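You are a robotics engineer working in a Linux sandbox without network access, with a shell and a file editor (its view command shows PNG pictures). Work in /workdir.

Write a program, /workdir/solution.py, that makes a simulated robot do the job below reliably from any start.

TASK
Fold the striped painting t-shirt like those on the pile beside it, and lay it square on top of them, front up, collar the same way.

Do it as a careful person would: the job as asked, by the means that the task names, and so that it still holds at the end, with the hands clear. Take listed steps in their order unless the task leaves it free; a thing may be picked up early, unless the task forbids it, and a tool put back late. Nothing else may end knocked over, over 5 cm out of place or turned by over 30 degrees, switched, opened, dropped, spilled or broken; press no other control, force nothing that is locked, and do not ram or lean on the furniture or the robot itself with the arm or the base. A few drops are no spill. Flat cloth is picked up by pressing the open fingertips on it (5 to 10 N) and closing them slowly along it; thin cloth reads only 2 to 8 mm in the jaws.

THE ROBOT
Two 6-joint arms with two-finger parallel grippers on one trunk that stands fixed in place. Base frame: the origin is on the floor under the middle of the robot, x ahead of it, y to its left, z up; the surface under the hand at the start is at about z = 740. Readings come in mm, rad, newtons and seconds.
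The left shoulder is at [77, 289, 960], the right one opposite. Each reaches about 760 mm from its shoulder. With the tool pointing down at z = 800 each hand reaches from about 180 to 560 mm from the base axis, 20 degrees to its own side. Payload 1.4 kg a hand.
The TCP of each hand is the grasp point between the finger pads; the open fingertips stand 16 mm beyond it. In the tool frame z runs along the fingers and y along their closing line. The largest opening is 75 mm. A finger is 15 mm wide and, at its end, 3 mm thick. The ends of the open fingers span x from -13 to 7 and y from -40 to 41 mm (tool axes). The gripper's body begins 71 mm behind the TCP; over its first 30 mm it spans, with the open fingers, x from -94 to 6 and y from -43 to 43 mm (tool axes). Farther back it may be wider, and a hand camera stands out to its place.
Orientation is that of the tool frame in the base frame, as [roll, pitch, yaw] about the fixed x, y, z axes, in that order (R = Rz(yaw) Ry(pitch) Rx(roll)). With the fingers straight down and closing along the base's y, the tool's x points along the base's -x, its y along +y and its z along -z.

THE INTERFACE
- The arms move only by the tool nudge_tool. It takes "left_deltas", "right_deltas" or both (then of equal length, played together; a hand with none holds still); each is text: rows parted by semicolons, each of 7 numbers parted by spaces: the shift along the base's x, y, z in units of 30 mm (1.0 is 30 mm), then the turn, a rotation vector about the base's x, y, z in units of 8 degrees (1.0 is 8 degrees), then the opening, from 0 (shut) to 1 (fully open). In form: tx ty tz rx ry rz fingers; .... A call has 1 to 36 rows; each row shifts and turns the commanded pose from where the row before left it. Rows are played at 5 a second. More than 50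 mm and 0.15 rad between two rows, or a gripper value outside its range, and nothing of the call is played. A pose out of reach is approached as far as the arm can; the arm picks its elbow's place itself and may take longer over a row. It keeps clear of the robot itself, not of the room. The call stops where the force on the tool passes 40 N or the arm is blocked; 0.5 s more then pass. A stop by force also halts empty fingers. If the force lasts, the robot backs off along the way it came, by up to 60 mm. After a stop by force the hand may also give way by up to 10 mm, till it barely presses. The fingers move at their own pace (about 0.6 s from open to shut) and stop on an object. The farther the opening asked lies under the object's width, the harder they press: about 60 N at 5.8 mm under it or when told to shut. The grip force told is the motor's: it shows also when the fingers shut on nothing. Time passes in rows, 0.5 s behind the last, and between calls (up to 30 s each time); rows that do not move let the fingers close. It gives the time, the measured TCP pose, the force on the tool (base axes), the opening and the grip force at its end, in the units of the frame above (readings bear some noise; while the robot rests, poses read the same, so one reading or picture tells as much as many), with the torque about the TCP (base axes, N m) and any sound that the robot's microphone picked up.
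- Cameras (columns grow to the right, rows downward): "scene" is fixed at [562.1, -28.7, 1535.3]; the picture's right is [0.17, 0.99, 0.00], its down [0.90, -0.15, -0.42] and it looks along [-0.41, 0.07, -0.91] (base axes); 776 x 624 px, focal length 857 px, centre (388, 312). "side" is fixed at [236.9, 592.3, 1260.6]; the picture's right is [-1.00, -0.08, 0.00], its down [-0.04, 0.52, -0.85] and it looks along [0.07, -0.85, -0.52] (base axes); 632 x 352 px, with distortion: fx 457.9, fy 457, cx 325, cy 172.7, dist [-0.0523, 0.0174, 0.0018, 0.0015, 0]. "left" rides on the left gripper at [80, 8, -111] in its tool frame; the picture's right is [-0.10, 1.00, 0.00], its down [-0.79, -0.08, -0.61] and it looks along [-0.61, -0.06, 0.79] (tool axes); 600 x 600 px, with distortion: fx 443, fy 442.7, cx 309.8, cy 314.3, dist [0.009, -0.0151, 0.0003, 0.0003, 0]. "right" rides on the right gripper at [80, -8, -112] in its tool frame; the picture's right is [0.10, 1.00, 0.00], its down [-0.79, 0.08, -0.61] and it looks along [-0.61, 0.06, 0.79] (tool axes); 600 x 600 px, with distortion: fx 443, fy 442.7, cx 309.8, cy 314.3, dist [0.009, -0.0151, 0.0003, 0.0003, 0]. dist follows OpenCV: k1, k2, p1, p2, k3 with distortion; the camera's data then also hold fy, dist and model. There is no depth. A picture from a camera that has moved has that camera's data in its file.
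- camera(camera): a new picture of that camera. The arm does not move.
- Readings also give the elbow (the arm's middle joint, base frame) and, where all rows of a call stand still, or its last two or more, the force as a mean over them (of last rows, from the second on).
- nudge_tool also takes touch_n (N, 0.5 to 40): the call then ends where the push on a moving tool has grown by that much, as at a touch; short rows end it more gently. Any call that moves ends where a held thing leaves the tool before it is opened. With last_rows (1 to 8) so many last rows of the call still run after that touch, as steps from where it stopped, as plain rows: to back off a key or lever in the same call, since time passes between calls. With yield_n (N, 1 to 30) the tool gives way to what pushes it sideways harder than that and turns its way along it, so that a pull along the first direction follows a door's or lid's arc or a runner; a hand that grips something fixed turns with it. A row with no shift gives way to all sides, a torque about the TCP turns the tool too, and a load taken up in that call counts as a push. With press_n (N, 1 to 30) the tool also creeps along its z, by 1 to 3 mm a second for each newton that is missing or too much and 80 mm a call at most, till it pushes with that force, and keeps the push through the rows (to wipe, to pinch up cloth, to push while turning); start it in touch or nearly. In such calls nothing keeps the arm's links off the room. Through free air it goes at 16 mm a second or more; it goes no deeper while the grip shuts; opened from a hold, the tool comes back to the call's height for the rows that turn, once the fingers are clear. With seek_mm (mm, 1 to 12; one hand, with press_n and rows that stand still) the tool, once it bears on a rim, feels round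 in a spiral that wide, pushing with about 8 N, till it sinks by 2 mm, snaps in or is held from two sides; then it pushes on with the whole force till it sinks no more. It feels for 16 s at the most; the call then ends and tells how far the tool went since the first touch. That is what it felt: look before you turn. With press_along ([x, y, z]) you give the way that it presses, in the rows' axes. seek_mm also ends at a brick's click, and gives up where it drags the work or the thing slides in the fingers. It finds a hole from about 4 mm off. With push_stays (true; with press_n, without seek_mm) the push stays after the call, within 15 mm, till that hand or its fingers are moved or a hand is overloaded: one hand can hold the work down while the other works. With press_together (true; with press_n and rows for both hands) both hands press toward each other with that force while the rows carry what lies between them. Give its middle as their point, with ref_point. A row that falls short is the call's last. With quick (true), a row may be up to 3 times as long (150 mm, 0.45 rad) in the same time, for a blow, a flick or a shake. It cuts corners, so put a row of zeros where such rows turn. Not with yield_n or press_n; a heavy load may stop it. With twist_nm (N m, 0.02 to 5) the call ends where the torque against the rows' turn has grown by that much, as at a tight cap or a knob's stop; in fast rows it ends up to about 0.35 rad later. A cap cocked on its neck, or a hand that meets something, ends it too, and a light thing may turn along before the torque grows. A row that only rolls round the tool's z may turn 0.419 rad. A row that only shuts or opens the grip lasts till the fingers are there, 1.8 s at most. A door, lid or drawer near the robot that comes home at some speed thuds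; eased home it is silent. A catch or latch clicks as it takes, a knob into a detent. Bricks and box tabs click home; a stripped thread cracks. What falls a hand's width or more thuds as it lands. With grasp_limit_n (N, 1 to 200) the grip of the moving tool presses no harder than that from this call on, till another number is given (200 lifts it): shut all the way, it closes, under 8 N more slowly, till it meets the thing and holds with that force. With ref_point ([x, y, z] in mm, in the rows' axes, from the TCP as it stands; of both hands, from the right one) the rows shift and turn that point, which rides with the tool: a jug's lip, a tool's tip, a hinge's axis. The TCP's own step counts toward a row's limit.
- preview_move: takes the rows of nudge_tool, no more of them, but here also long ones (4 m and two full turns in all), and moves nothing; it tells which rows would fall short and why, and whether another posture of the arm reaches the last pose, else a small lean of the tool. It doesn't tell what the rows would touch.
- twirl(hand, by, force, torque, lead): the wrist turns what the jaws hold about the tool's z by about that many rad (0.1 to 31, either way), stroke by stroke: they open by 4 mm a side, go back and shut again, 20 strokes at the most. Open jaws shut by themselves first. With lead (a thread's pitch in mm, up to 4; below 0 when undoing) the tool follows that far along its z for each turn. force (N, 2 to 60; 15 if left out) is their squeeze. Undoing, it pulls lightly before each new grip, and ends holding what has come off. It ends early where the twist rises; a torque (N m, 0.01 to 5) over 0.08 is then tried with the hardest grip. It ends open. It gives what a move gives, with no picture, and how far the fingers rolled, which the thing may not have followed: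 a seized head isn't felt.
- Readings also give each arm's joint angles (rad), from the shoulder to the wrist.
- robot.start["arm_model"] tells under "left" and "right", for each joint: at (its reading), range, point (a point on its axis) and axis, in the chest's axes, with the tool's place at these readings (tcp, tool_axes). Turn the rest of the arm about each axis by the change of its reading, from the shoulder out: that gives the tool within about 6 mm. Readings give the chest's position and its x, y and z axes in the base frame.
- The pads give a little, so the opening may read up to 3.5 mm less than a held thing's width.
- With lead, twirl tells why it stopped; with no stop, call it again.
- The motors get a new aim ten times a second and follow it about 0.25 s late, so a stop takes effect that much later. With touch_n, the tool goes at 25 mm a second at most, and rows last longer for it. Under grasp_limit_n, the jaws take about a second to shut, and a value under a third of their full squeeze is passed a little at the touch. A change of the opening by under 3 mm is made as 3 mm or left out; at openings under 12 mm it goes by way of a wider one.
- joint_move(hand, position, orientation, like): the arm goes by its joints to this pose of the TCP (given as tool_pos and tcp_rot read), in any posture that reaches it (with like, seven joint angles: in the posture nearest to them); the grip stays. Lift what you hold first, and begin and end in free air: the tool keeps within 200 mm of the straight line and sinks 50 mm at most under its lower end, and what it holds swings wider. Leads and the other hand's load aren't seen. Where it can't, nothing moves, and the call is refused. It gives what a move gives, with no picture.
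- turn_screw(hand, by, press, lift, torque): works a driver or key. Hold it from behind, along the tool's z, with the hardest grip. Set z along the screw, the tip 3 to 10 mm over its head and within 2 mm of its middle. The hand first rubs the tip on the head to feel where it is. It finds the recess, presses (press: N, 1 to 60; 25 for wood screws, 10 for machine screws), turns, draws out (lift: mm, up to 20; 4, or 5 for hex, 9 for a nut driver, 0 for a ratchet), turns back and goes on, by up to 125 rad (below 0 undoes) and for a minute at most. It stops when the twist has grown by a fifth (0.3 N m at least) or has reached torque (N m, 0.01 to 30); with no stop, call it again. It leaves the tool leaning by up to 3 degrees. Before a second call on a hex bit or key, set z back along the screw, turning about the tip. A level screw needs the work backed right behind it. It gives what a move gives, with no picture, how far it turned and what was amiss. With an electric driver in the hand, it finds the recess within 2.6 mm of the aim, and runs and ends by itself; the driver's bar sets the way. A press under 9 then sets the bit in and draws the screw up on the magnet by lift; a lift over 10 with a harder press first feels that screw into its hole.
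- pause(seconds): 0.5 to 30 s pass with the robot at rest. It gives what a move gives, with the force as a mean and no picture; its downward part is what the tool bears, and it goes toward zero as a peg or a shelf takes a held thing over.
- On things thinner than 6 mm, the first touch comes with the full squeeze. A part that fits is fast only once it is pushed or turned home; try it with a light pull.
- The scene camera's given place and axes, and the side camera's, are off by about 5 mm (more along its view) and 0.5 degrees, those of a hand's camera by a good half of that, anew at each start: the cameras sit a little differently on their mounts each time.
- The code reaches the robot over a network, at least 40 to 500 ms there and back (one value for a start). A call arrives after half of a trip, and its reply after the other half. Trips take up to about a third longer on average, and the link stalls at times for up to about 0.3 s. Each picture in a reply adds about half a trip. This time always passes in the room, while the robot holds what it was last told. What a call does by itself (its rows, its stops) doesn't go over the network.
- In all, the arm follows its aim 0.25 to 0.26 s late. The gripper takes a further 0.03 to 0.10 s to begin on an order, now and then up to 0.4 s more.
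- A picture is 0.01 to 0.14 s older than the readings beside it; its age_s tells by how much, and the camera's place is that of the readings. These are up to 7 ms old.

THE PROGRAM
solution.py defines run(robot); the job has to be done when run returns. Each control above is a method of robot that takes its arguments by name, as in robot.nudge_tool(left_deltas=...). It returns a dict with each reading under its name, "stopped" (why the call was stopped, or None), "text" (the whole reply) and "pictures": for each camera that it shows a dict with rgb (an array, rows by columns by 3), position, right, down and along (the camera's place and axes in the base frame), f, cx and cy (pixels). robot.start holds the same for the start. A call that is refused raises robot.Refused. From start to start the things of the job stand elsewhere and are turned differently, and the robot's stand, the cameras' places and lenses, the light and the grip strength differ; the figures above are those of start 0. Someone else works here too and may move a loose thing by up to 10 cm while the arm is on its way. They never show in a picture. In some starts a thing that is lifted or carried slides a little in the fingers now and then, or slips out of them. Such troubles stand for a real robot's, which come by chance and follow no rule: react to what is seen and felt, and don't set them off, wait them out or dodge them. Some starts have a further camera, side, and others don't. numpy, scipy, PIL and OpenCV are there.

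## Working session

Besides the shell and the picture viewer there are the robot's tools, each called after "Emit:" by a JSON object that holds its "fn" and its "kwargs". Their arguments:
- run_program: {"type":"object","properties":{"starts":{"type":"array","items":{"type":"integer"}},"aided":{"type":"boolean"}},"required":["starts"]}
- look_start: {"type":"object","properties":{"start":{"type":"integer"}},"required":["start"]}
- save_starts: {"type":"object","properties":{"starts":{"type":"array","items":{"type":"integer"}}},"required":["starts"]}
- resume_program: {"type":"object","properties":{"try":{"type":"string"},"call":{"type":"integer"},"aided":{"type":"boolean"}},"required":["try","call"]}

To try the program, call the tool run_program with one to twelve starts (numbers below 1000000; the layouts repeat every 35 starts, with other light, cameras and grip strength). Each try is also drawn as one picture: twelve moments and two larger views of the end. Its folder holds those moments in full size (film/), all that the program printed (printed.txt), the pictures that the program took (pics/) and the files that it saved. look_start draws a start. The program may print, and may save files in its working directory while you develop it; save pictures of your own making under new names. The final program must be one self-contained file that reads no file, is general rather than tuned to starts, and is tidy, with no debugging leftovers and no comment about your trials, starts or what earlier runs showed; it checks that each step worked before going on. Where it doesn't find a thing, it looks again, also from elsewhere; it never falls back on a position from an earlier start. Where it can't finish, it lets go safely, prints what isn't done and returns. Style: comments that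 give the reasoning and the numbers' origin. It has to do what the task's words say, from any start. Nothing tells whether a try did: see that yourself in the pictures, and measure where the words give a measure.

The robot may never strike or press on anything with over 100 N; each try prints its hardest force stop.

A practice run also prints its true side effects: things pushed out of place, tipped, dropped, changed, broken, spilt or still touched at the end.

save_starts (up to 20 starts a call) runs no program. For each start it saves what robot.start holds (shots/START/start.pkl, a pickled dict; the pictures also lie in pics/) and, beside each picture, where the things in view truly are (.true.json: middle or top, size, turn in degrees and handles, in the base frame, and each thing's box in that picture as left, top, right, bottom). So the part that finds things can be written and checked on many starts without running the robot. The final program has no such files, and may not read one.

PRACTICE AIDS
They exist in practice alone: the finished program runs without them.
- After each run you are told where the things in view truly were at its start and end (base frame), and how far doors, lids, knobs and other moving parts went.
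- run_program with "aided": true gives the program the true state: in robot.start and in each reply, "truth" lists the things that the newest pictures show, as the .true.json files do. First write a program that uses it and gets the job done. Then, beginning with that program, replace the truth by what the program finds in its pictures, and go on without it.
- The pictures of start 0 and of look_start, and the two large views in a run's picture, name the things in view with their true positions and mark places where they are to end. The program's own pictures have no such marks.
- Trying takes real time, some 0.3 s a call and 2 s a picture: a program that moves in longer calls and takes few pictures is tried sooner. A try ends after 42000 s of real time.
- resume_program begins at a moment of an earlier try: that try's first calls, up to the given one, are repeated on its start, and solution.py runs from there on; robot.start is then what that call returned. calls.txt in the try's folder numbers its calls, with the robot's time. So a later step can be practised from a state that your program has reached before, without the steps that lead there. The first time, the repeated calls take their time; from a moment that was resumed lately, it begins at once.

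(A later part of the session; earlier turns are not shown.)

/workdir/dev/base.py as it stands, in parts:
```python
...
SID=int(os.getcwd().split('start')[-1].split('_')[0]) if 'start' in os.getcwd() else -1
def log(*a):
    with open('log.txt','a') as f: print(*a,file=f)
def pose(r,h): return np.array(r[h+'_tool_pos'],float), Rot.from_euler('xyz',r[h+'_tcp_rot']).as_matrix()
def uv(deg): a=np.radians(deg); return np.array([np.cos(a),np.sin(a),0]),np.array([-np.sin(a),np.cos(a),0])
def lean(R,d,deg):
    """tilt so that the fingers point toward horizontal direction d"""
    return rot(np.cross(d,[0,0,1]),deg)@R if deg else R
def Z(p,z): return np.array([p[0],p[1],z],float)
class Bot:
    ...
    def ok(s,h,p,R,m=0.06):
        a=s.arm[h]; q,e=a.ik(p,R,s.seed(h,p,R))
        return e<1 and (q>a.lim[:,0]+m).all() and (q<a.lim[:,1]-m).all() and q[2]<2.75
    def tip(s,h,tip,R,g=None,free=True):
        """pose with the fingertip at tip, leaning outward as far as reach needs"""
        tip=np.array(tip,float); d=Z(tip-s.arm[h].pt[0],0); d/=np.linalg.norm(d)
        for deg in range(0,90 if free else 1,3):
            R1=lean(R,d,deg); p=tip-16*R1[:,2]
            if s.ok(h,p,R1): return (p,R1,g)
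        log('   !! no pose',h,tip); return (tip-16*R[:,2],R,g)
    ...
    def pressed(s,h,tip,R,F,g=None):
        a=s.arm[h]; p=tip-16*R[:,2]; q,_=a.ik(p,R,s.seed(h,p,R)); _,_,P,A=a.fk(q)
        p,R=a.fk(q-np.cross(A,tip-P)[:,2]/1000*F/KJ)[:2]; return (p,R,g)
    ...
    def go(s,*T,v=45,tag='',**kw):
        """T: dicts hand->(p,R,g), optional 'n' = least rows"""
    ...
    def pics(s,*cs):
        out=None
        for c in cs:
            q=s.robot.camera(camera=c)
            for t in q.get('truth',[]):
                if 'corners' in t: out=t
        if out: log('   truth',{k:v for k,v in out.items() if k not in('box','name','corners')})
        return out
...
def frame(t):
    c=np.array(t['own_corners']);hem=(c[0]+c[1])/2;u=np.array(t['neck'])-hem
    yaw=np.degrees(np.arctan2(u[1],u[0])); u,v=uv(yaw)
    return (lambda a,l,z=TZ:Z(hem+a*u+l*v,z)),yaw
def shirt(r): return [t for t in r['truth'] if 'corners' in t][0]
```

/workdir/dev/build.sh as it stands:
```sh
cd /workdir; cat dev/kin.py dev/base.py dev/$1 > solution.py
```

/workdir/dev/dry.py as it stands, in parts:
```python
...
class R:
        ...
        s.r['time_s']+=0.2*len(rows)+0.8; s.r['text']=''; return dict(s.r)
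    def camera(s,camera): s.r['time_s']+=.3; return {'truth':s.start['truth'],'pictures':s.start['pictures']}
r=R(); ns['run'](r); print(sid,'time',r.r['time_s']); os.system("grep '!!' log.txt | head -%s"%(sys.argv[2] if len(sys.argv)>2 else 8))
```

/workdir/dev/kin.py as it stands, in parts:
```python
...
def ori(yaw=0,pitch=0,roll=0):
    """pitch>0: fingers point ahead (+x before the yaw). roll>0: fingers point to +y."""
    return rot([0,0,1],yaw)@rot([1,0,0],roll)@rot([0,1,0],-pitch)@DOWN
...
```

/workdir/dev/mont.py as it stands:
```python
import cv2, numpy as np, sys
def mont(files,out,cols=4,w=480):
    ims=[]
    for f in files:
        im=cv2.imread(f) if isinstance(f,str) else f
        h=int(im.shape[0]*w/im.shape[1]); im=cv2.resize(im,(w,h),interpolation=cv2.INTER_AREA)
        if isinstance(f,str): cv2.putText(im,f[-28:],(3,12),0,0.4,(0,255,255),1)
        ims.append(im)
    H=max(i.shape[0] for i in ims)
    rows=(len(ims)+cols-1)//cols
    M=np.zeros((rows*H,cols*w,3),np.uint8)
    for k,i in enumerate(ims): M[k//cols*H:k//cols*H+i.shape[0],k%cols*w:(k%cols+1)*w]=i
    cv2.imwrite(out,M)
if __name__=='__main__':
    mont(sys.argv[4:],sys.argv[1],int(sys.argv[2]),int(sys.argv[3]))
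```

View /workdir/dev/m1.png

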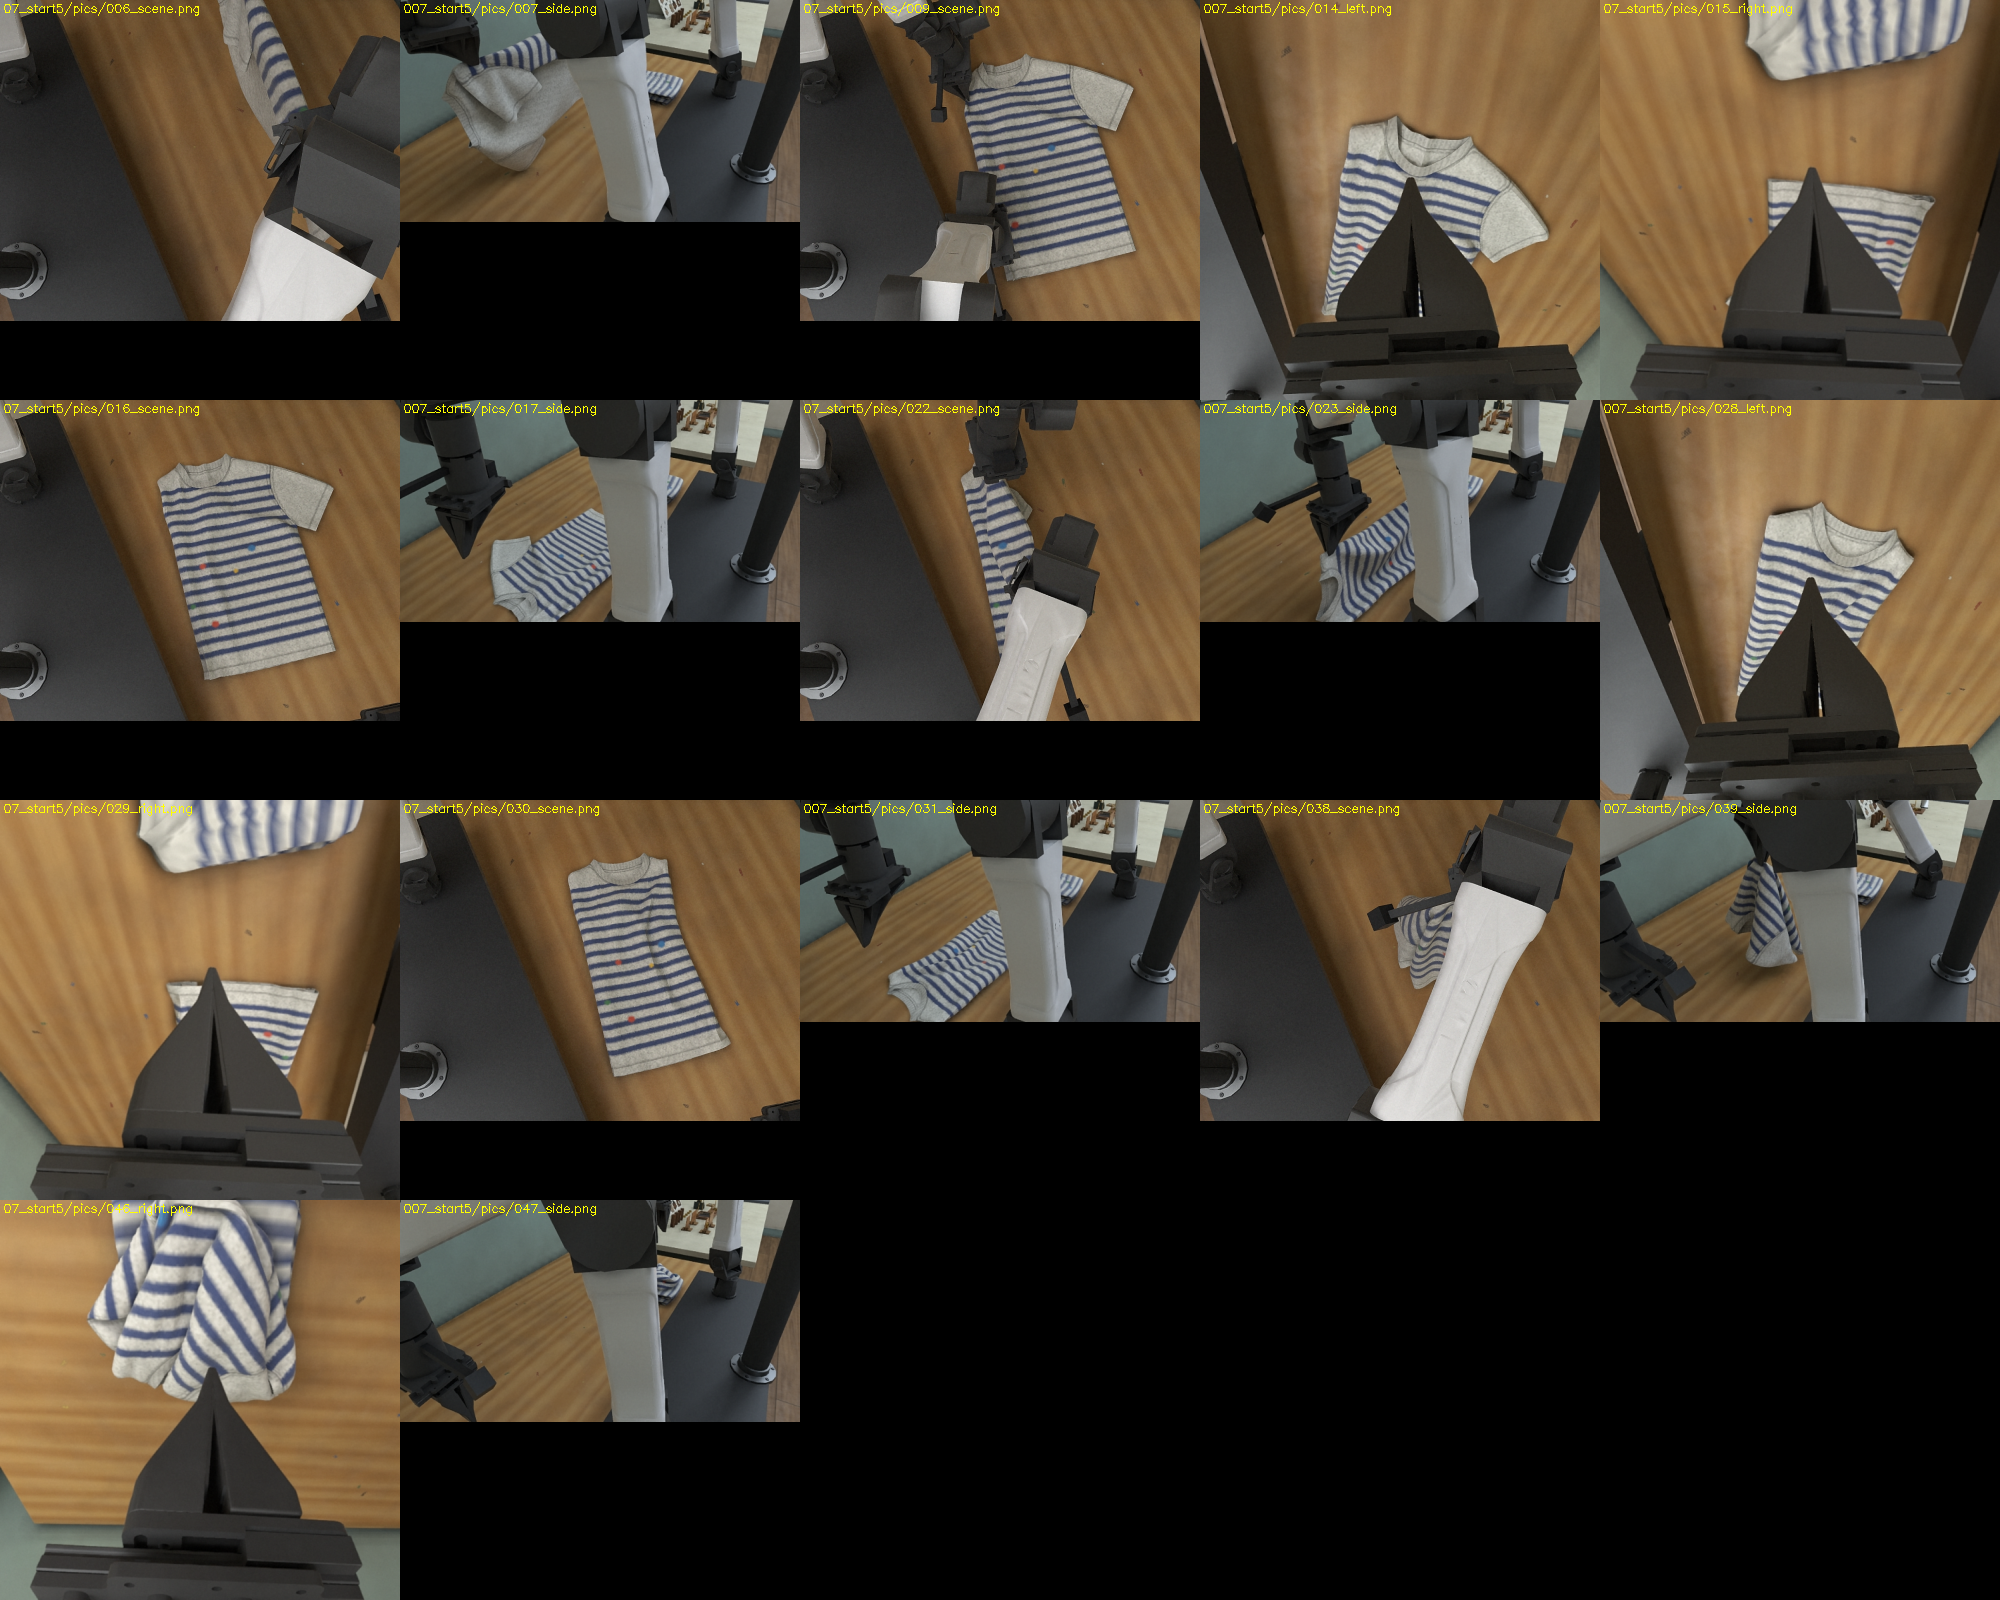

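```bash
cd /workdir
grep -A2 -E 'stopped|reach' runs/007_start15/log.txt | cut -c1-230; grep -A2 -E 'shut|slide' runs/007_start27/log.txt | cut -c1-200;  python3 dev/mont.py dev/m1.png 4 450 $(for s in 24 8 11 27; do ls runs/007_start$s/pics/*scene.png | tail -1; done) $(ls runs/007_start15/pics/*scene.png | tail -5 | head -4)
```

```text
[press] rows 7 t=4.3 real 56  ["right hand out of reach, approached as far as the arm can: row 7 (row 7: the arm would meet the robot's body; short by 7.0 mm and 0.0 rad)"]
     l tip [557.9 147.  741.7] err [12.3 -6.4 33.1] [-1.5 -2.9 -0.1] F [-12.1, 4.0, 8.3] w 36.0
     r tip [252.4  24.6 745. ] err [ 5.   8.6 21. ] [ 2.  -0.6 -0.1] F [-0.9, -2.3, 7.8] w 36.0
--
[rel] rows 5 t=16.7 real 47 stopped in row 1 (left hand): the force on the tool passed its limit at 40 N (the readings are from after the stop); the commanded pose is now the measured one ["right hand out of reach, approached as f
     l tip [306.4 215.4 741.1] err [  31.3  -10.3 -109.4] [-6.5 -3.1 -1.6] F [0.4, -0.2, 1.0] w 15.1
     r tip [242.9 -95.7 748.2] err [  25.7    6.2 -102.1] [ 1.5 -3.8 -0.2] F [-0.1, -0.1, 0.3] w 15.0
[slide] rows 7 t=5.1 real 151  
     l tip [435.3 161.  742.4] err [18.4 -7.4 14.4] [-1.3 -3.6 -0.5] F [8.8, -3.2, 4.2] w 74.9
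     r tip [ 420.  -103.4  741.5] err [-8.1 -4.1 16.2] [-0.9  1.8 -1.2] F [-10.1, -5.6, 7.2] w 74.9
--
[slide] rows 7 t=8.0 real 171  
     l tip [332.1 161.4 742.6] err [18.2 -4.6  9.8] [-1.  -2.9 -0.1] F [6.5, -1.9, 5.0] w 74.9
     r tip [472.  -58.2 743.4] err [ 1.2 -9.  22.8] [-2.  -0.6 -1.1] F [-12.1, -9.5, 8.7] w 74.9
```

View /workdir/dev/m1.png

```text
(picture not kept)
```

```bash
cd /workdir; ls runs
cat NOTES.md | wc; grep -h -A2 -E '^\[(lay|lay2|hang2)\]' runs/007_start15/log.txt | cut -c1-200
```

```text
003_start0
004_start0
005_start8
006_start1
006_start2
006_start30
007_start11
007_start15
007_start24
007_start27
007_start5
007_start8
     15     356    2024
[lay] rows 19 t=15.1 real 172  
     l tip [305.1 216.9 740.6] err [ 15.4  -6.5 -11.8] [-5.6 -2.4 -1.6] F [-3.6, 1.9, 21.8] w 3.1
     r tip [240.2 -97.6 747.3] err [ 8.5  7.  -5. ] [ 1.1 -3.1 -0. ] F [1.3, 1.2, 6.4] w 3.0
--
[hang2] rows 12 t=30.9 real 55  ['stops so far: 1, the hardest at 40 N']
     l tip [344.6 217.4 905.4] err [ 1.2  2.2 -4.6] [-0.8 -0.4 -0.2] F [1.6, 0.2, 0.7] w 2.7
     r tip [ 286.1 -114.4  908.8] err [ 0.9  0.2 -1.2] [-0.3 -0.3  0.1] F [1.6, 2.0, 0.0] w 2.0
--
[lay2] rows 9 t=33.7 real 45  ['stops so far: 1, the hardest at 40 N']
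     l tip [495.4 188.9 750.6] err [-5.5  1.5 -1.4] [-0.6 -0.2 -0.1] F [-9.8, 2.9, 1.3] w 2.7
     r tip [ 441.2 -140.8  753.9] err [-1.5  1.6  1.9] [-0.4 -0.4  0. ] F [-8.1, -3.2, 1.0] w 2.0
```

```bash
cd /workdir
cat > dev/e5.py <<'E'
def prev(b,*T):
    a={}
    for h in H:
        p0,R0=b.cmd[h]; rows=[]
        for t in T:
            p,R,g=t[h]; rows.append(' '.join('%.4f'%x for x in [*((p-p0)/30),*(np.degrees(Rot.from_matrix(R@R0.T).as_rotvec())/8),g])); p0,R0=p,R
        a[h+'_deltas']=';'.join(rows)
    t0=time.time(); r=b.robot.preview_move(**a); return r,time.time()-t0
def P(p,z,R,g=.48): return (Z(p,z)-16*R[:,2],R,g)
def run(robot):
    b=Bot(robot)
    b.go({'left':b.tip('left',[400,300,880],ori(0,10),.5),'right':b.tip('right',[330,-200,860],ori(0),.5)})
    first=True
    if SID==1:   # platform: how near may a hand come
        for h,y in (('right',50),('right',-100),('left',150)):
          for yaw,pit in ((0,0),(0,-15),(0,-25),(0,15),(0,30),(30,0),(30,25),(60,0),(60,25),(90,0),(-30,0),(-90,0)):
            if (h=='left')!=(yaw<0) and yaw: continue
            res=''
            for x in range(170,300,20):
                R=ori(yaw,pit); o={k:(*b.cmd[k],.5) for k in H}
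                if not b.ok(h,*P([x,y],740,R)[:2]): res+=' %d:ik'%x; continue
                r,dt=prev(b,{**o,h:P([320,y],790,R)},{**o,h:P([x,y],790,R)},{**o,h:b.pressed(h,Z([x,y],740),R,7,.48)})
                if first: log({k:v for k,v in r.items()},dt); first=False
                t=r['text']; res+=' %d:%s'%(x,'body' if 'body' in t else 'arm' if 'other arm' in t else 'X' if 'short by' in t else 'ok')
            log(h,y,yaw,pit,res)
    else:
        th={2:80,3:65}[SID]; u,v=uv(th)
        for C in ([360,30,0],[380,-30,0]):
          for oL,pL in ((0,30),(0,15),(30,25),(30,10),(45,10),(90,0)):
            res=''
            for oR,pR in ((0,0),(0,-10),(30,0),(30,-10),(45,0),(45,15),(60,10),(90,0),(90,15)):
                N,F=C+72*v,C-72*v; RL,RR=ori(th-90+oL,pL),ori(th-90+oR,pR)
                if not b.ok('right',*P(F,760,RR)[:2]) or not b.ok('left',*P(N,760,RL)[:2]): res+=' %d/%d:ik'%(oR,pR); continue
                r,dt=prev(b,{'left':P(N+[0,100,0],790,RL),'right':P(F-[0,100,0],790,RR)},{'left':P(N,770,RL),'right':P(F,770,RR)},{'left':b.pressed('left',Z(N,745),RL,7,.48),'right':b.pressed('right',Z(F,745),RR,7,.48)})
                t=r['text']; res+=' %d/%d:%s'%(oR,pR,'body' if 'body' in t else 'arm' if 'other arm' in t else 'X' if 'short by' in t else 'ok')
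                if first and 'other arm' in t: log(t,dt); first=False
            log(th,C,'L',oL,pL,res)
E
bash dev/build.sh e5.py
```

```text
(no output)
```

Emit:
{"fn": "run_program", "kwargs": {"starts": [1,2,3], "aided": true}}

```text
start 1: the program ran to its end; ended at 53 s after 181 calls; force stops 0; side effects: none; picture: runs/008_start1/film.png
truly, at the start (base frame, mm): striped t-shirt middle [411.0, -8.0, 742.0], its own corners (two of the hem, then the upper outer ends) [[177.0, 155.0, 742.0], [183.0, -178.0, 742.0], [530.0, -258.0, 743.0], [521.0, 247.0, 743.0]], the middle of its top edge [614.0, -4.0, 742.0], 100% lying open; folded striped t-shirt middle [330.0, -425.0, 771.0], turned -89.0 degrees; folded striped t-shirt middle [340.0, -421.0, 750.0], turned -91.0 degrees
truly, at the end (base frame, mm): striped t-shirt middle [411.0, -8.0, 742.0], its own corners (two of the hem, then the upper outer ends) [[177.0, 155.0, 742.0], [183.0, -178.0, 742.0], [530.0, -258.0, 743.0], [521.0, 247.0, 743.0]], the middle of its top edge [614.0, -4.0, 742.0], 100% lying open; folded striped t-shirt middle [330.0, -425.0, 771.0], turned -89.0 degrees; folded striped t-shirt middle [340.0, -421.0, 750.0], turned -91.0 degrees

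start 2: the program ran to its end; ended at 9 s after 71 calls; force stops 0; side effects: none; picture: runs/008_start2/film.png
truly, at the start (base frame, mm): striped t-shirt middle [430.0, 9.0, 742.0], its own corners (two of the hem, then the upper outer ends) [[232.0, 215.0, 742.0], [172.0, -113.0, 742.0], [497.0, -260.0, 743.0], [588.0, 237.0, 743.0]], the middle of its top edge [630.0, -27.0, 742.0], 100% lying open; folded striped t-shirt middle [330.0, -475.0, 771.0], turned -89.0 degrees; folded striped t-shirt middle [340.0, -471.0, 750.0], turned -91.0 degrees
truly, at the end (base frame, mm): striped t-shirt middle [430.0, 9.0, 742.0], its own corners (two of the hem, then the upper outer ends) [[232.0, 215.0, 742.0], [172.0, -113.0, 742.0], [497.0, -260.0, 743.0], [588.0, 237.0, 743.0]], the middle of its top edge [630.0, -27.0, 742.0], 100% lying open; folded striped t-shirt middle [330.0, -475.0, 771.0], turned -89.0 degrees; folded striped t-shirt middle [340.0, -471.0, 750.0], turned -91.0 degrees; brush crock middle [745.0, 490.0, 840.0], turned 77.0 degrees

start 3: the program ran to its end; ended at 9 s after 97 calls; force stops 0; side effects: none; picture: runs/008_start3/film.png
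truly, at the start (base frame, mm): striped t-shirt middle [484.0, -62.0, 742.0], its own corners (two of the hem, then the upper outer ends) [[239.0, 83.0, 742.0], [268.0, -249.0, 742.0], [621.0, -304.0, 743.0], [576.0, 199.0, 743.0]], the middle of its top edge [686.0, -44.0, 742.0], 100% lying open
truly, at the end (base frame, mm): striped t-shirt middle [484.0, -62.0, 742.0], its own corners (two of the hem, then the upper outer ends) [[239.0, 83.0, 742.0], [268.0, -249.0, 742.0], [621.0, -304.0, 743.0], [576.0, 199.0, 743.0]], the middle of its top edge [686.0, -44.0, 742.0], 100% lying open; folded striped t-shirt middle [380.0, -475.0, 771.0], turned -89.0 degrees; folded striped t-shirt middle [390.0, -471.0, 750.0], turned -91.0 degrees
```

```bash
cd /workdir; for s in 1 2 3; do tail -n +4 runs/008_start$s/log.txt | cut -c1-420; done
```

```text
{'stopped': None, 'text': "right hand would fall short: row 3 (row 3: the arm would meet the robot's body; short by 59.0 mm and 0.035 rad; no clear posture reaches the last pose from here; it does with the tool turned by [0.0, 0.262, -0.017] rad about the base axes)", 'right hand would fall short': "row 3 (row 3: the arm would meet the robot's body; short by 59.0 mm and 0.035 rad; no clear posture reaches the last po
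right 50 0 0  170:body 190:body 210:body 230:body 250:body 270:ok 290:ok
right 50 0 -15  170:ok 190:ok 210:ok 230:ok 250:ok 270:ok 290:ok
right 50 0 -25  170:X 190:X 210:X 230:X 250:X 270:X 290:X
right 50 0 15  170:body 190:body 210:body 230:body 250:body 270:body 290:body
right 50 0 30  170:body 190:body 210:body 230:body 250:body 270:body 290:body
right 50 30 0  170:body 190:body 210:body 230:body 250:ok 270:ok 290:ok
right 50 30 25  170:body 190:body 210:body 230:body 250:body 270:body 290:body
right 50 60 0  170:body 190:body 210:body 230:ok 250:ok 270:ok 290:ok
right 50 60 25  170:body 190:body 210:body 230:body 250:ok 270:ok 290:ok
right 50 90 0  170:body 190:body 210:body 230:ok 250:ok 270:ok 290:ok
right -100 0 0  170:body 190:body 210:body 230:body 250:body 270:ok 290:ok
right -100 0 -15  170:ok 190:ok 210:ok 230:ok 250:ok 270:ok 290:ok
right -100 0 -25  170:ok 190:ok 210:ok 230:ok 250:ok 270:ok 290:ok
right -100 0 15  170:body 190:body 210:body 230:body 250:body 270:body 290:body
right -100 0 30  170:body 190:body 210:body 230:body 250:body 270:body 290:body
right -100 30 0  170:body 190:body 210:body 230:body 250:ok 270:ok 290:ok
right -100 30 25  170:ik 190:body 210:body 230:body 250:body 270:body 290:body
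right -100 60 0  170:body 190:body 210:body 230:ok 250:ok 270:ok 290:ok
right -100 60 25  170:ik 190:ik 210:body 230:body 250:ok 270:ok 290:ok
right -100 90 0  170:body 190:body 210:body 230:ok 250:ok 270:ok 290:ok
left 150 0 0  170:body 190:body 210:body 230:body 250:body 270:ok 290:ok
left 150 0 -15  170:ok 190:ok 210:ok 230:ok 250:ok 270:ok 290:ok
left 150 0 -25  170:ok 190:ok 210:ok 230:ok 250:ok 270:ok 290:ok
left 150 0 15  170:ik 190:body 210:body 230:body 250:body 270:body 290:body
left 150 0 30  170:ik 190:ik 210:ik 230:ik 250:ik 270:body 290:body
left 150 -30 0  170:body 190:body 210:body 230:body 250:ok 270:ok 290:ok
left 150 -90 0  170:body 190:body 210:body 230:ok 250:ok 270:ok 290:ok
80 [360, 30, 0] L 0 30  0/0:body 0/-10:ik 30/0:body 30/-10:ik 45/0:body 45/15:body 60/10:body 90/0:body 90/15:body
left hand would fall short: row 3 (row 3: the arm would meet the robot's body; short by 28.0 mm and 0.052 rad; no clear posture reaches the last pose from here; it does with the tool turned by [-0.14, 0.209, -0.035] rad about the base axes)
right hand would fall short: row 3 (row 3: the arm would meet the other arm; short by 7.0 mm and 0.017 rad; another posture of the arm reaches the last pose) 0.8097114562988281
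80 [360, 30, 0] L 0 15  0/0:body 0/-10:ik 30/0:body 30/-10:ik 45/0:body 45/15:body 60/10:body 90/0:body 90/15:body
80 [360, 30, 0] L 30 25  0/0:body 0/-10:ik 30/0:body 30/-10:ik 45/0:body 45/15:body 60/10:body 90/0:body 90/15:body
80 [360, 30, 0] L 30 10  0/0:body 0/-10:ik 30/0:body 30/-10:ik 45/0:body 45/15:arm 60/10:body 90/0:body 90/15:ok
80 [360, 30, 0] L 45 10  0/0:ok 0/-10:ik 30/0:ok 30/-10:ik 45/0:ok 45/15:arm 60/10:ok 90/0:ok 90/15:ok
80 [360, 30, 0] L 90 0  0/0:ik 0/-10:ik 30/0:ik 30/-10:ik 45/0:ik 45/15:ik 60/10:ik 90/0:ik 90/15:ik
80 [380, -30, 0] L 0 30  0/0:body 0/-10:ik 30/0:body 30/-10:ik 45/0:body 45/15:body 60/10:body 90/0:body 90/15:body
80 [380, -30, 0] L 0 15  0/0:ok 0/-10:ik 30/0:ok 30/-10:ik 45/0:ok 45/15:ok 60/10:ok 90/0:ok 90/15:ok
80 [380, -30, 0] L 30 25  0/0:body 0/-10:ik 30/0:body 30/-10:ik 45/0:body 45/15:body 60/10:body 90/0:body 90/15:body
80 [380, -30, 0] L 30 10  0/0:ok 0/-10:ik 30/0:ok 30/-10:ik 45/0:ok 45/15:ok 60/10:ok 90/0:ok 90/15:ok
80 [380, -30, 0] L 45 10  0/0:ok 0/-10:ik 30/0:arm 30/-10:ik 45/0:ok 45/15:ok 60/10:ok 90/0:ok 90/15:ok
80 [380, -30, 0] L 90 0  0/0:ik 0/-10:ik 30/0:ik 30/-10:ik 45/0:ik 45/15:ik 60/10:ik 90/0:ik 90/15:ik
65 [360, 30, 0] L 0 30  0/0:body 0/-10:body 30/0:body 30/-10:ik 45/0:body 45/15:body 60/10:body 90/0:body 90/15:body
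65 [360, 30, 0] L 0 15  0/0:ok 0/-10:ok 30/0:ok 30/-10:ik 45/0:ok 45/15:ok 60/10:ok 90/0:ok 90/15:ok
65 [360, 30, 0] L 30 25  0/0:body 0/-10:body 30/0:body 30/-10:ik 45/0:body 45/15:body 60/10:body 90/0:body 90/15:body
left hand would fall short: row 3 (row 3: the arm would meet the other arm; short by 34.0 mm and 0.035 rad; another posture of the arm reaches the last pose)
right hand would fall short: row 3 (row 3: the arm would meet the other arm; short by 44.0 mm and 0.052 rad; another posture of the arm reaches the last pose) 0.48538899421691895
65 [360, 30, 0] L 30 10  0/0:ok 0/-10:arm 30/0:ok 30/-10:ik 45/0:ok 45/15:ok 60/10:ok 90/0:ok 90/15:arm
65 [360, 30, 0] L 45 10  0/0:ok 0/-10:arm 30/0:ok 30/-10:ik 45/0:ok 45/15:arm 60/10:ok 90/0:ok 90/15:arm
65 [360, 30, 0] L 90 0  0/0:ok 0/-10:arm 30/0:ok 30/-10:ik 45/0:ok 45/15:ok 60/10:ok 90/0:ok 90/15:ok
65 [380, -30, 0] L 0 30  0/0:body 0/-10:body 30/0:body 30/-10:ik 45/0:body 45/15:body 60/10:body 90/0:body 90/15:body
65 [380, -30, 0] L 0 15  0/0:ok 0/-10:ok 30/0:ok 30/-10:ik 45/0:ok 45/15:ok 60/10:ok 90/0:ok 90/15:ok
65 [380, -30, 0] L 30 25  0/0:body 0/-10:body 30/0:body 30/-10:ik 45/0:body 45/15:body 60/10:body 90/0:body 90/15:body
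65 [380, -30, 0] L 30 10  0/0:ok 0/-10:arm 30/0:ok 30/-10:ik 45/0:ok 45/15:ok 60/10:ok 90/0:ok 90/15:ok
65 [380, -30, 0] L 45 10  0/0:ok 0/-10:arm 30/0:ok 30/-10:ik 45/0:ok 45/15:ok 60/10:ok 90/0:ok 90/15:arm
65 [380, -30, 0] L 90 0  0/0:ok 0/-10:arm 30/0:ok 30/-10:ik 45/0:ok 45/15:ok 60/10:ok 90/0:ok 90/15:ok
```

```bash
cd /workdir
cat >> dev/base.py <<'E'
def PZ(p,z,R,g=None): return (Z(p,z)-16*R[:,2],R,g)
def prev(b,*T):
    a={}
    for h in T[0]:
        p0,R0=b.cmd[h]; rows=[]
        for t in T:
            p,R,g=t[h]; rows.append(' '.join('%.4f'%x for x in [*((p-p0)/30),*(np.degrees(Rot.from_matrix(R@R0.T).as_rotvec())/8),.5 if g is None else g])); p0,R0=p,R
        a[h+'_deltas']=';'.join(rows)
    t=b.robot.preview_move(**a)['text']; return 'short by' not in t,t
def cands(b,h,p,yaw,offs=(0,15,-15,30,-30,45,-45),F=7,z=TZ):
    out=[]
    for o in offs:
        for pit in sorted(range(-20,36,5),key=abs):
            R=ori(yaw+o,pit); pp,Rp,_=b.pressed(h,Z(p,z),R,F); cam=pp+Rp@[80,0,-111]
            if (cam[0]>185 or cam[2]>868) and b.ok(h,pp,Rp) and b.ok(h,*PZ(p,z+55,R)[:2]):
                out.append((abs(o-offs[0])/20+abs(pit)/25,yaw+o,pit)); break
    return sorted(out)
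OUT={'left':np.array([0,70.,0]),'right':np.array([0,-70.,0])}
def grip(b,pts,yaws,w=36,F=7,z=TZ,offs=None):
    import itertools
    hs=list(pts); C=[cands(b,h,pts[h],yaws[h],z=z,**({'offs':offs[h]} if offs and h in offs else {})) for h in hs]; g=w/75
    for c in sorted(itertools.product(*C),key=lambda c:sum(x[0] for x in c))[:10]:
        R={h:ori(x[1],x[2]) for h,x in zip(hs,c)}
        T=[{h:b.tip(h,Z(pts[h]+OUT[h]*(len(hs)-1),z+80),R[h],g) for h in hs},{h:PZ(pts[h],z+45,R[h],g) for h in hs},{h:PZ(pts[h],z+15,R[h],g) for h in hs},{h:b.pressed(h,Z(pts[h],z),R[h],F,g) for h in hs}]
        ok,t=prev(b,*T)
        if ok: break
        log('   preview',c,t[:150])
    log('   grip',{h:(pts[h][:2],x[1:]) for h,x in zip(hs,c)})
    T[-1]['n']=3
    b.go(*T,{**{h:(None,None,0) for h in hs},'n':4},tag='pinch')
    return {h:x[1:] for h,x in zip(hs,c)}
E
cat > dev/e6.py <<'E'
TH=72
def pair(b,m,z,a,D,yo,g=None,pit=None):
    """hands D apart along direction a (right->left), tool yaws a+yo"""
    u,_=uv(a); m=Z(m,z); pit=pit or {'left':0,'right':0}
    return {h:b.tip(h,m+s*u*D/2,ori(a+yo[h],pit[h]),g) for h,s in (('left',1),('right',-1))}
def release(b,T):
    up={h:b.tip(h,p+16*R[:,2]+[0,0,70],R,.4) for h,(p,R,g) in T.items()}
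    b.go({**{h:(p,R,.4) for h,(p,R,g) in T.items()},'n':2},up,tag='rel')
def ridge1(b,S,yaw,off):
    aL,aR=375,40; D=aL-aR; pL,pR=S(aL,94),S(aR,94)
    c=grip(b,{'left':pL,'right':pR},{'left':yaw,'right':yaw},offs={'right':(off,off+15,off-15,off+30)})
    yo={h:c[h][0]-yaw for h in H}; pit={h:c[h][1] for h in H}; m0=(pL+pR)/2
    u,v=uv(TH); e=np.array([305,70,0]); D1=D+8
    P=lambda m,z,a=TH:pair(b,m,z,a,D1,yo)
    end=P(e,762)
    b.go({**pair(b,m0,785,yaw,D,yo,0,pit),'n':2},P(m0,850,yaw+20),P([420,60],970,60),P(e-250*v,1110),{'n':2},P(e-240*v,1050),P(e-170*v,930),P(e-70*v,820),end,v=38,tag='ridge1')
    release(b,end)
def ridge2(b,t):
    u,v=uv(TH); c=np.array(t['own_corners'][1]); S=lambda a,l,z=TZ:Z(c+a*u+(l+166.5)*v,z)
    aL,aR=375,40; D=aL-aR+8
    b.go({'left':b.tip('left',[400,300,900],ori(0),.5)})
    g=grip(b,{'left':S(aL,-92),'right':S(aR,-92)},{'left':TH-180,'right':TH})
    yo={h:g[h][0]-TH for h in H}
    P=lambda l,z:pair(b,S((aL+aR)/2,l),z,TH,D,yo)
    end=P(-92,762)
    b.go({**P(-85,790),'n':2},P(-35,860),P(40,912),{'n':2},P(-15,835),end,v=30,tag='ridge2')
    release(b,end)
def half(b,t,direct=False):
    u,v=uv(TH); c=np.array(t['own_corners']); ce=np.array(t['centre']); C=Z(ce+u*(212-(ce-(c[0]+c[1])/2)@u),TZ)
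    b.go({'left':b.tip('left',[350,250,900],ori(0),.5),'right':b.tip('right',[400,-150,900],ori(0),.5)})
    g=grip(b,{'left':C+70*v,'right':C-70*v},{'left':TH-90,'right':TH-90},w=40,z=TZ+2,offs={'left':(10,25,40),'right':(10,25,40)})
    yo={h:g[h][0]-TH-90 for h in H}; pit={h:g[h][1] for h in H}
    P=lambda m,z,th,p=pit:pair(b,m,z,th+90,146,yo,None,p)
    th=20; u1,_=uv(th); e=np.array([330,-20,0])
    b.go({**P(C,790,TH),'n':2},P(C,900,TH-10),P(e+170*u1,1000,th+15),P(e+210*u1,1000,th),{'n':2},v=30,tag='hang3')
    b.pics('scene','side')
    if direct:
        e=np.array([228,-425,0]); end=P(e,806,15)
        b.go(P([430,-200],1030,th),P([440,-370],1030,th),P([340,-400],900,th),end,v=30,tag='lay3'); release(b,end); return
    end=P(e,766,th)
    b.go(P(e+190*u1,950,th),P(e+80*u1,835,th),end,v=30,tag='lay3')
    release(b,end); return e,th
def carry(b,e,th,k):
    u,v=uv(th); E=e-12*u      # crease
    b.go({'left':b.tip('left',[330,380,930],ori(-30),0),'right':b.tip('right',[330,-150,920],ori(-30),.5)})
    w,d,yo,mode=[(40,12,-90,'hang'),(75,30,-90,'hang'),(40,12,-90,'low'),(75,30,-90,'low'),(75,30,-90,'back'),(55,45,-90,'hang'),(75,0,-90,'tongs'),(40,20,0,'low'),(40,20,0,'hang'),(50,15,0,'side'),None,(60,25,-90,'collar')][k]
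    X=216+max(d,12); py=-424; top=782
    p=E+d*u
    if mode=='side': p=E+115*u-(95-d)*v
    if mode=='collar': p=E+(215-d)*u
    def at(p,z,a,ln=0,g=None): return {'right':b.tip('right',Z(p,z),lean(ori(a+yo),uv(a)[0],ln),g)}
    if mode=='tongs':
        R=lean(ori(th-90),u,45); lo=R[:,1]*np.sign(-R[2,1])
        T=lambda s,z,g=1:{'right':(Z(E+s*u,z)-38*lo-16*R[:,2],R,g)}
        b.go(T(-20,830),T(-20,745),{**T(-15,735),'n':2},{**T(60,735),'v':15},tag='scoop'); b.pics('scene','side','right')
        pp,R,_=T(60,735)['right']; b.go({'right':(pp+36*lo,R,0),'n':4},tag='shut'); p=E+60*u; X=216+45
    else: grip(b,{'right':p},{'right':th+yo},w=w,z=TZ+4)
    if mode in('hang','back','tongs'):
        ln=20 if mode!='hang' else 0
        b.go({**at(p,800,th),'n':2},at(p+60*u,900,th),at(p+120*u,1040,th),v=30,tag='up'); b.pics('scene','side','left')
        end=at([X,py],top+22,0,ln*.5)
        T=[at([450,-250],1040,10),at([460,py],1040,0),{'n':2},at([440,py],990,0),at([330,py],880,0,ln),end]
        if mode=='back': T[-1:]=[at([X,py],top+60,0,ln),at([X+35,py],top+22,0,ln*.5),end]
    elif mode=='low':
        end=at([X,py],top+22,0)
        T=[{**at(p,790,th),'n':2},at([400,-120],850,60),at([470,-250],870,60),at([470,-390],870,45),at([400,py],870,10),at([X+30,py],850,0),end]
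        T=[{**at(p,800,th),'n':2},at(p+60*u,900,th),at([500,-250],1000,10),at([590,py],990,0),at([560,py],930,0),at([470,py],870,0),at([X+40,py],850,0),end]
    elif mode=='side':
        end=at([330,py-95+d],top+22,0)
        T=[{**at(p,790,th),'n':2},at([340,-230],860,0),at([330,py-60],850,0),end]
    else:
        end=at([445-d-12,py],top+22,0)
        T=[{**at(p,800,th),'n':2},at(p-60*u,900,th),at(p-140*u,1040,th),at([300,-250],1040,10),at([230,py],1030,0),{'n':2},at([245,py],980,0),at([340,py],880,0),end]
    b.go(*T,v=32,tag='carry'); b.pics('right')
    release(b,end)
def run(robot):
    b=Bot(robot); S,yaw=frame(shirt(robot.start))
    k=[5,40,75,110,20,55,90,24,59,94,29,64].index(SID)
    ridge1(b,S,yaw,35*(k%2))
    def look():
        b.go({'left':b.tip('left',[400,400,960],ori(0),0),'right':b.tip('right',[370,-330,960],ori(0),0)},tag='away'); return b.pics('left','side','scene')
    t=look(); ridge2(b,t); t=look()
    r=half(b,t,k==10)
    if r: look(); carry(b,*r,k)
    b.go({'right':b.tip('right',[380,-425,980],ori(0,0),0),'left':b.tip('left',[400,300,960],ori(0),0)}); b.pics('right')
    b.go({'right':b.tip('right',[340,-370,980],ori(-90,0),1)}); b.pics('right','side')
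E
sed -i "s/    def camera(s,camera)/    def preview_move(s,**k): return {'text':''}\n    def camera(s,camera)/" dev/dry.py
python3 - <<'E'
s=open('/workdir/dev/dry.py').read()
s=s.replace("return {'truth':s.start['truth'],","s.n=getattr(s,'n',0)+1; return {'truth':[{'corners':0,'own_corners':[[312,-150,742],[480,-215,742]] if s.n<=3 else [[310,-160,742],[352,-175,742]],'centre':[395,45,745]}],")
open('/workdir/dev/dry.py','w').write(s)
E
bash dev/build.sh e6.py; for s in 5 40 75 110 20 55 90 24 59 94 29 64; do python3 dev/dry.py $s 3; done; grep grip /tmp/dry/start40/log.txt
```

```text
5 time 77.59999999999997
40 time 78.99999999999997
75 time 76.69999999999996
110 time 77.89999999999998
20 time 78.39999999999998
55 time 78.99999999999997
90 time 81.49999999999997
24 time 76.89999999999996
59 time 76.79999999999995
94 time 72.09999999999997
29 time 60.29999999999999
64 time 78.29999999999997
   grip {'left': (array([548.9, 180.6]), (np.float64(23.380316436483305), 5)), 'right': (array([241.4,  47.7]), (np.float64(58.380316436483305), 0))}
   grip {'left': (array([525. , 164.7]), (-108, 0)), 'right': (array([ 421.5, -153.9]), (72, 0))}
   grip {'left': (array([325.4,  57.2]), (-8, 0)), 'right': (array([458.5,  14. ]), (-8, 5))}
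   grip {'right': (array([346.9, -13.8]), (-70, 0))}
```

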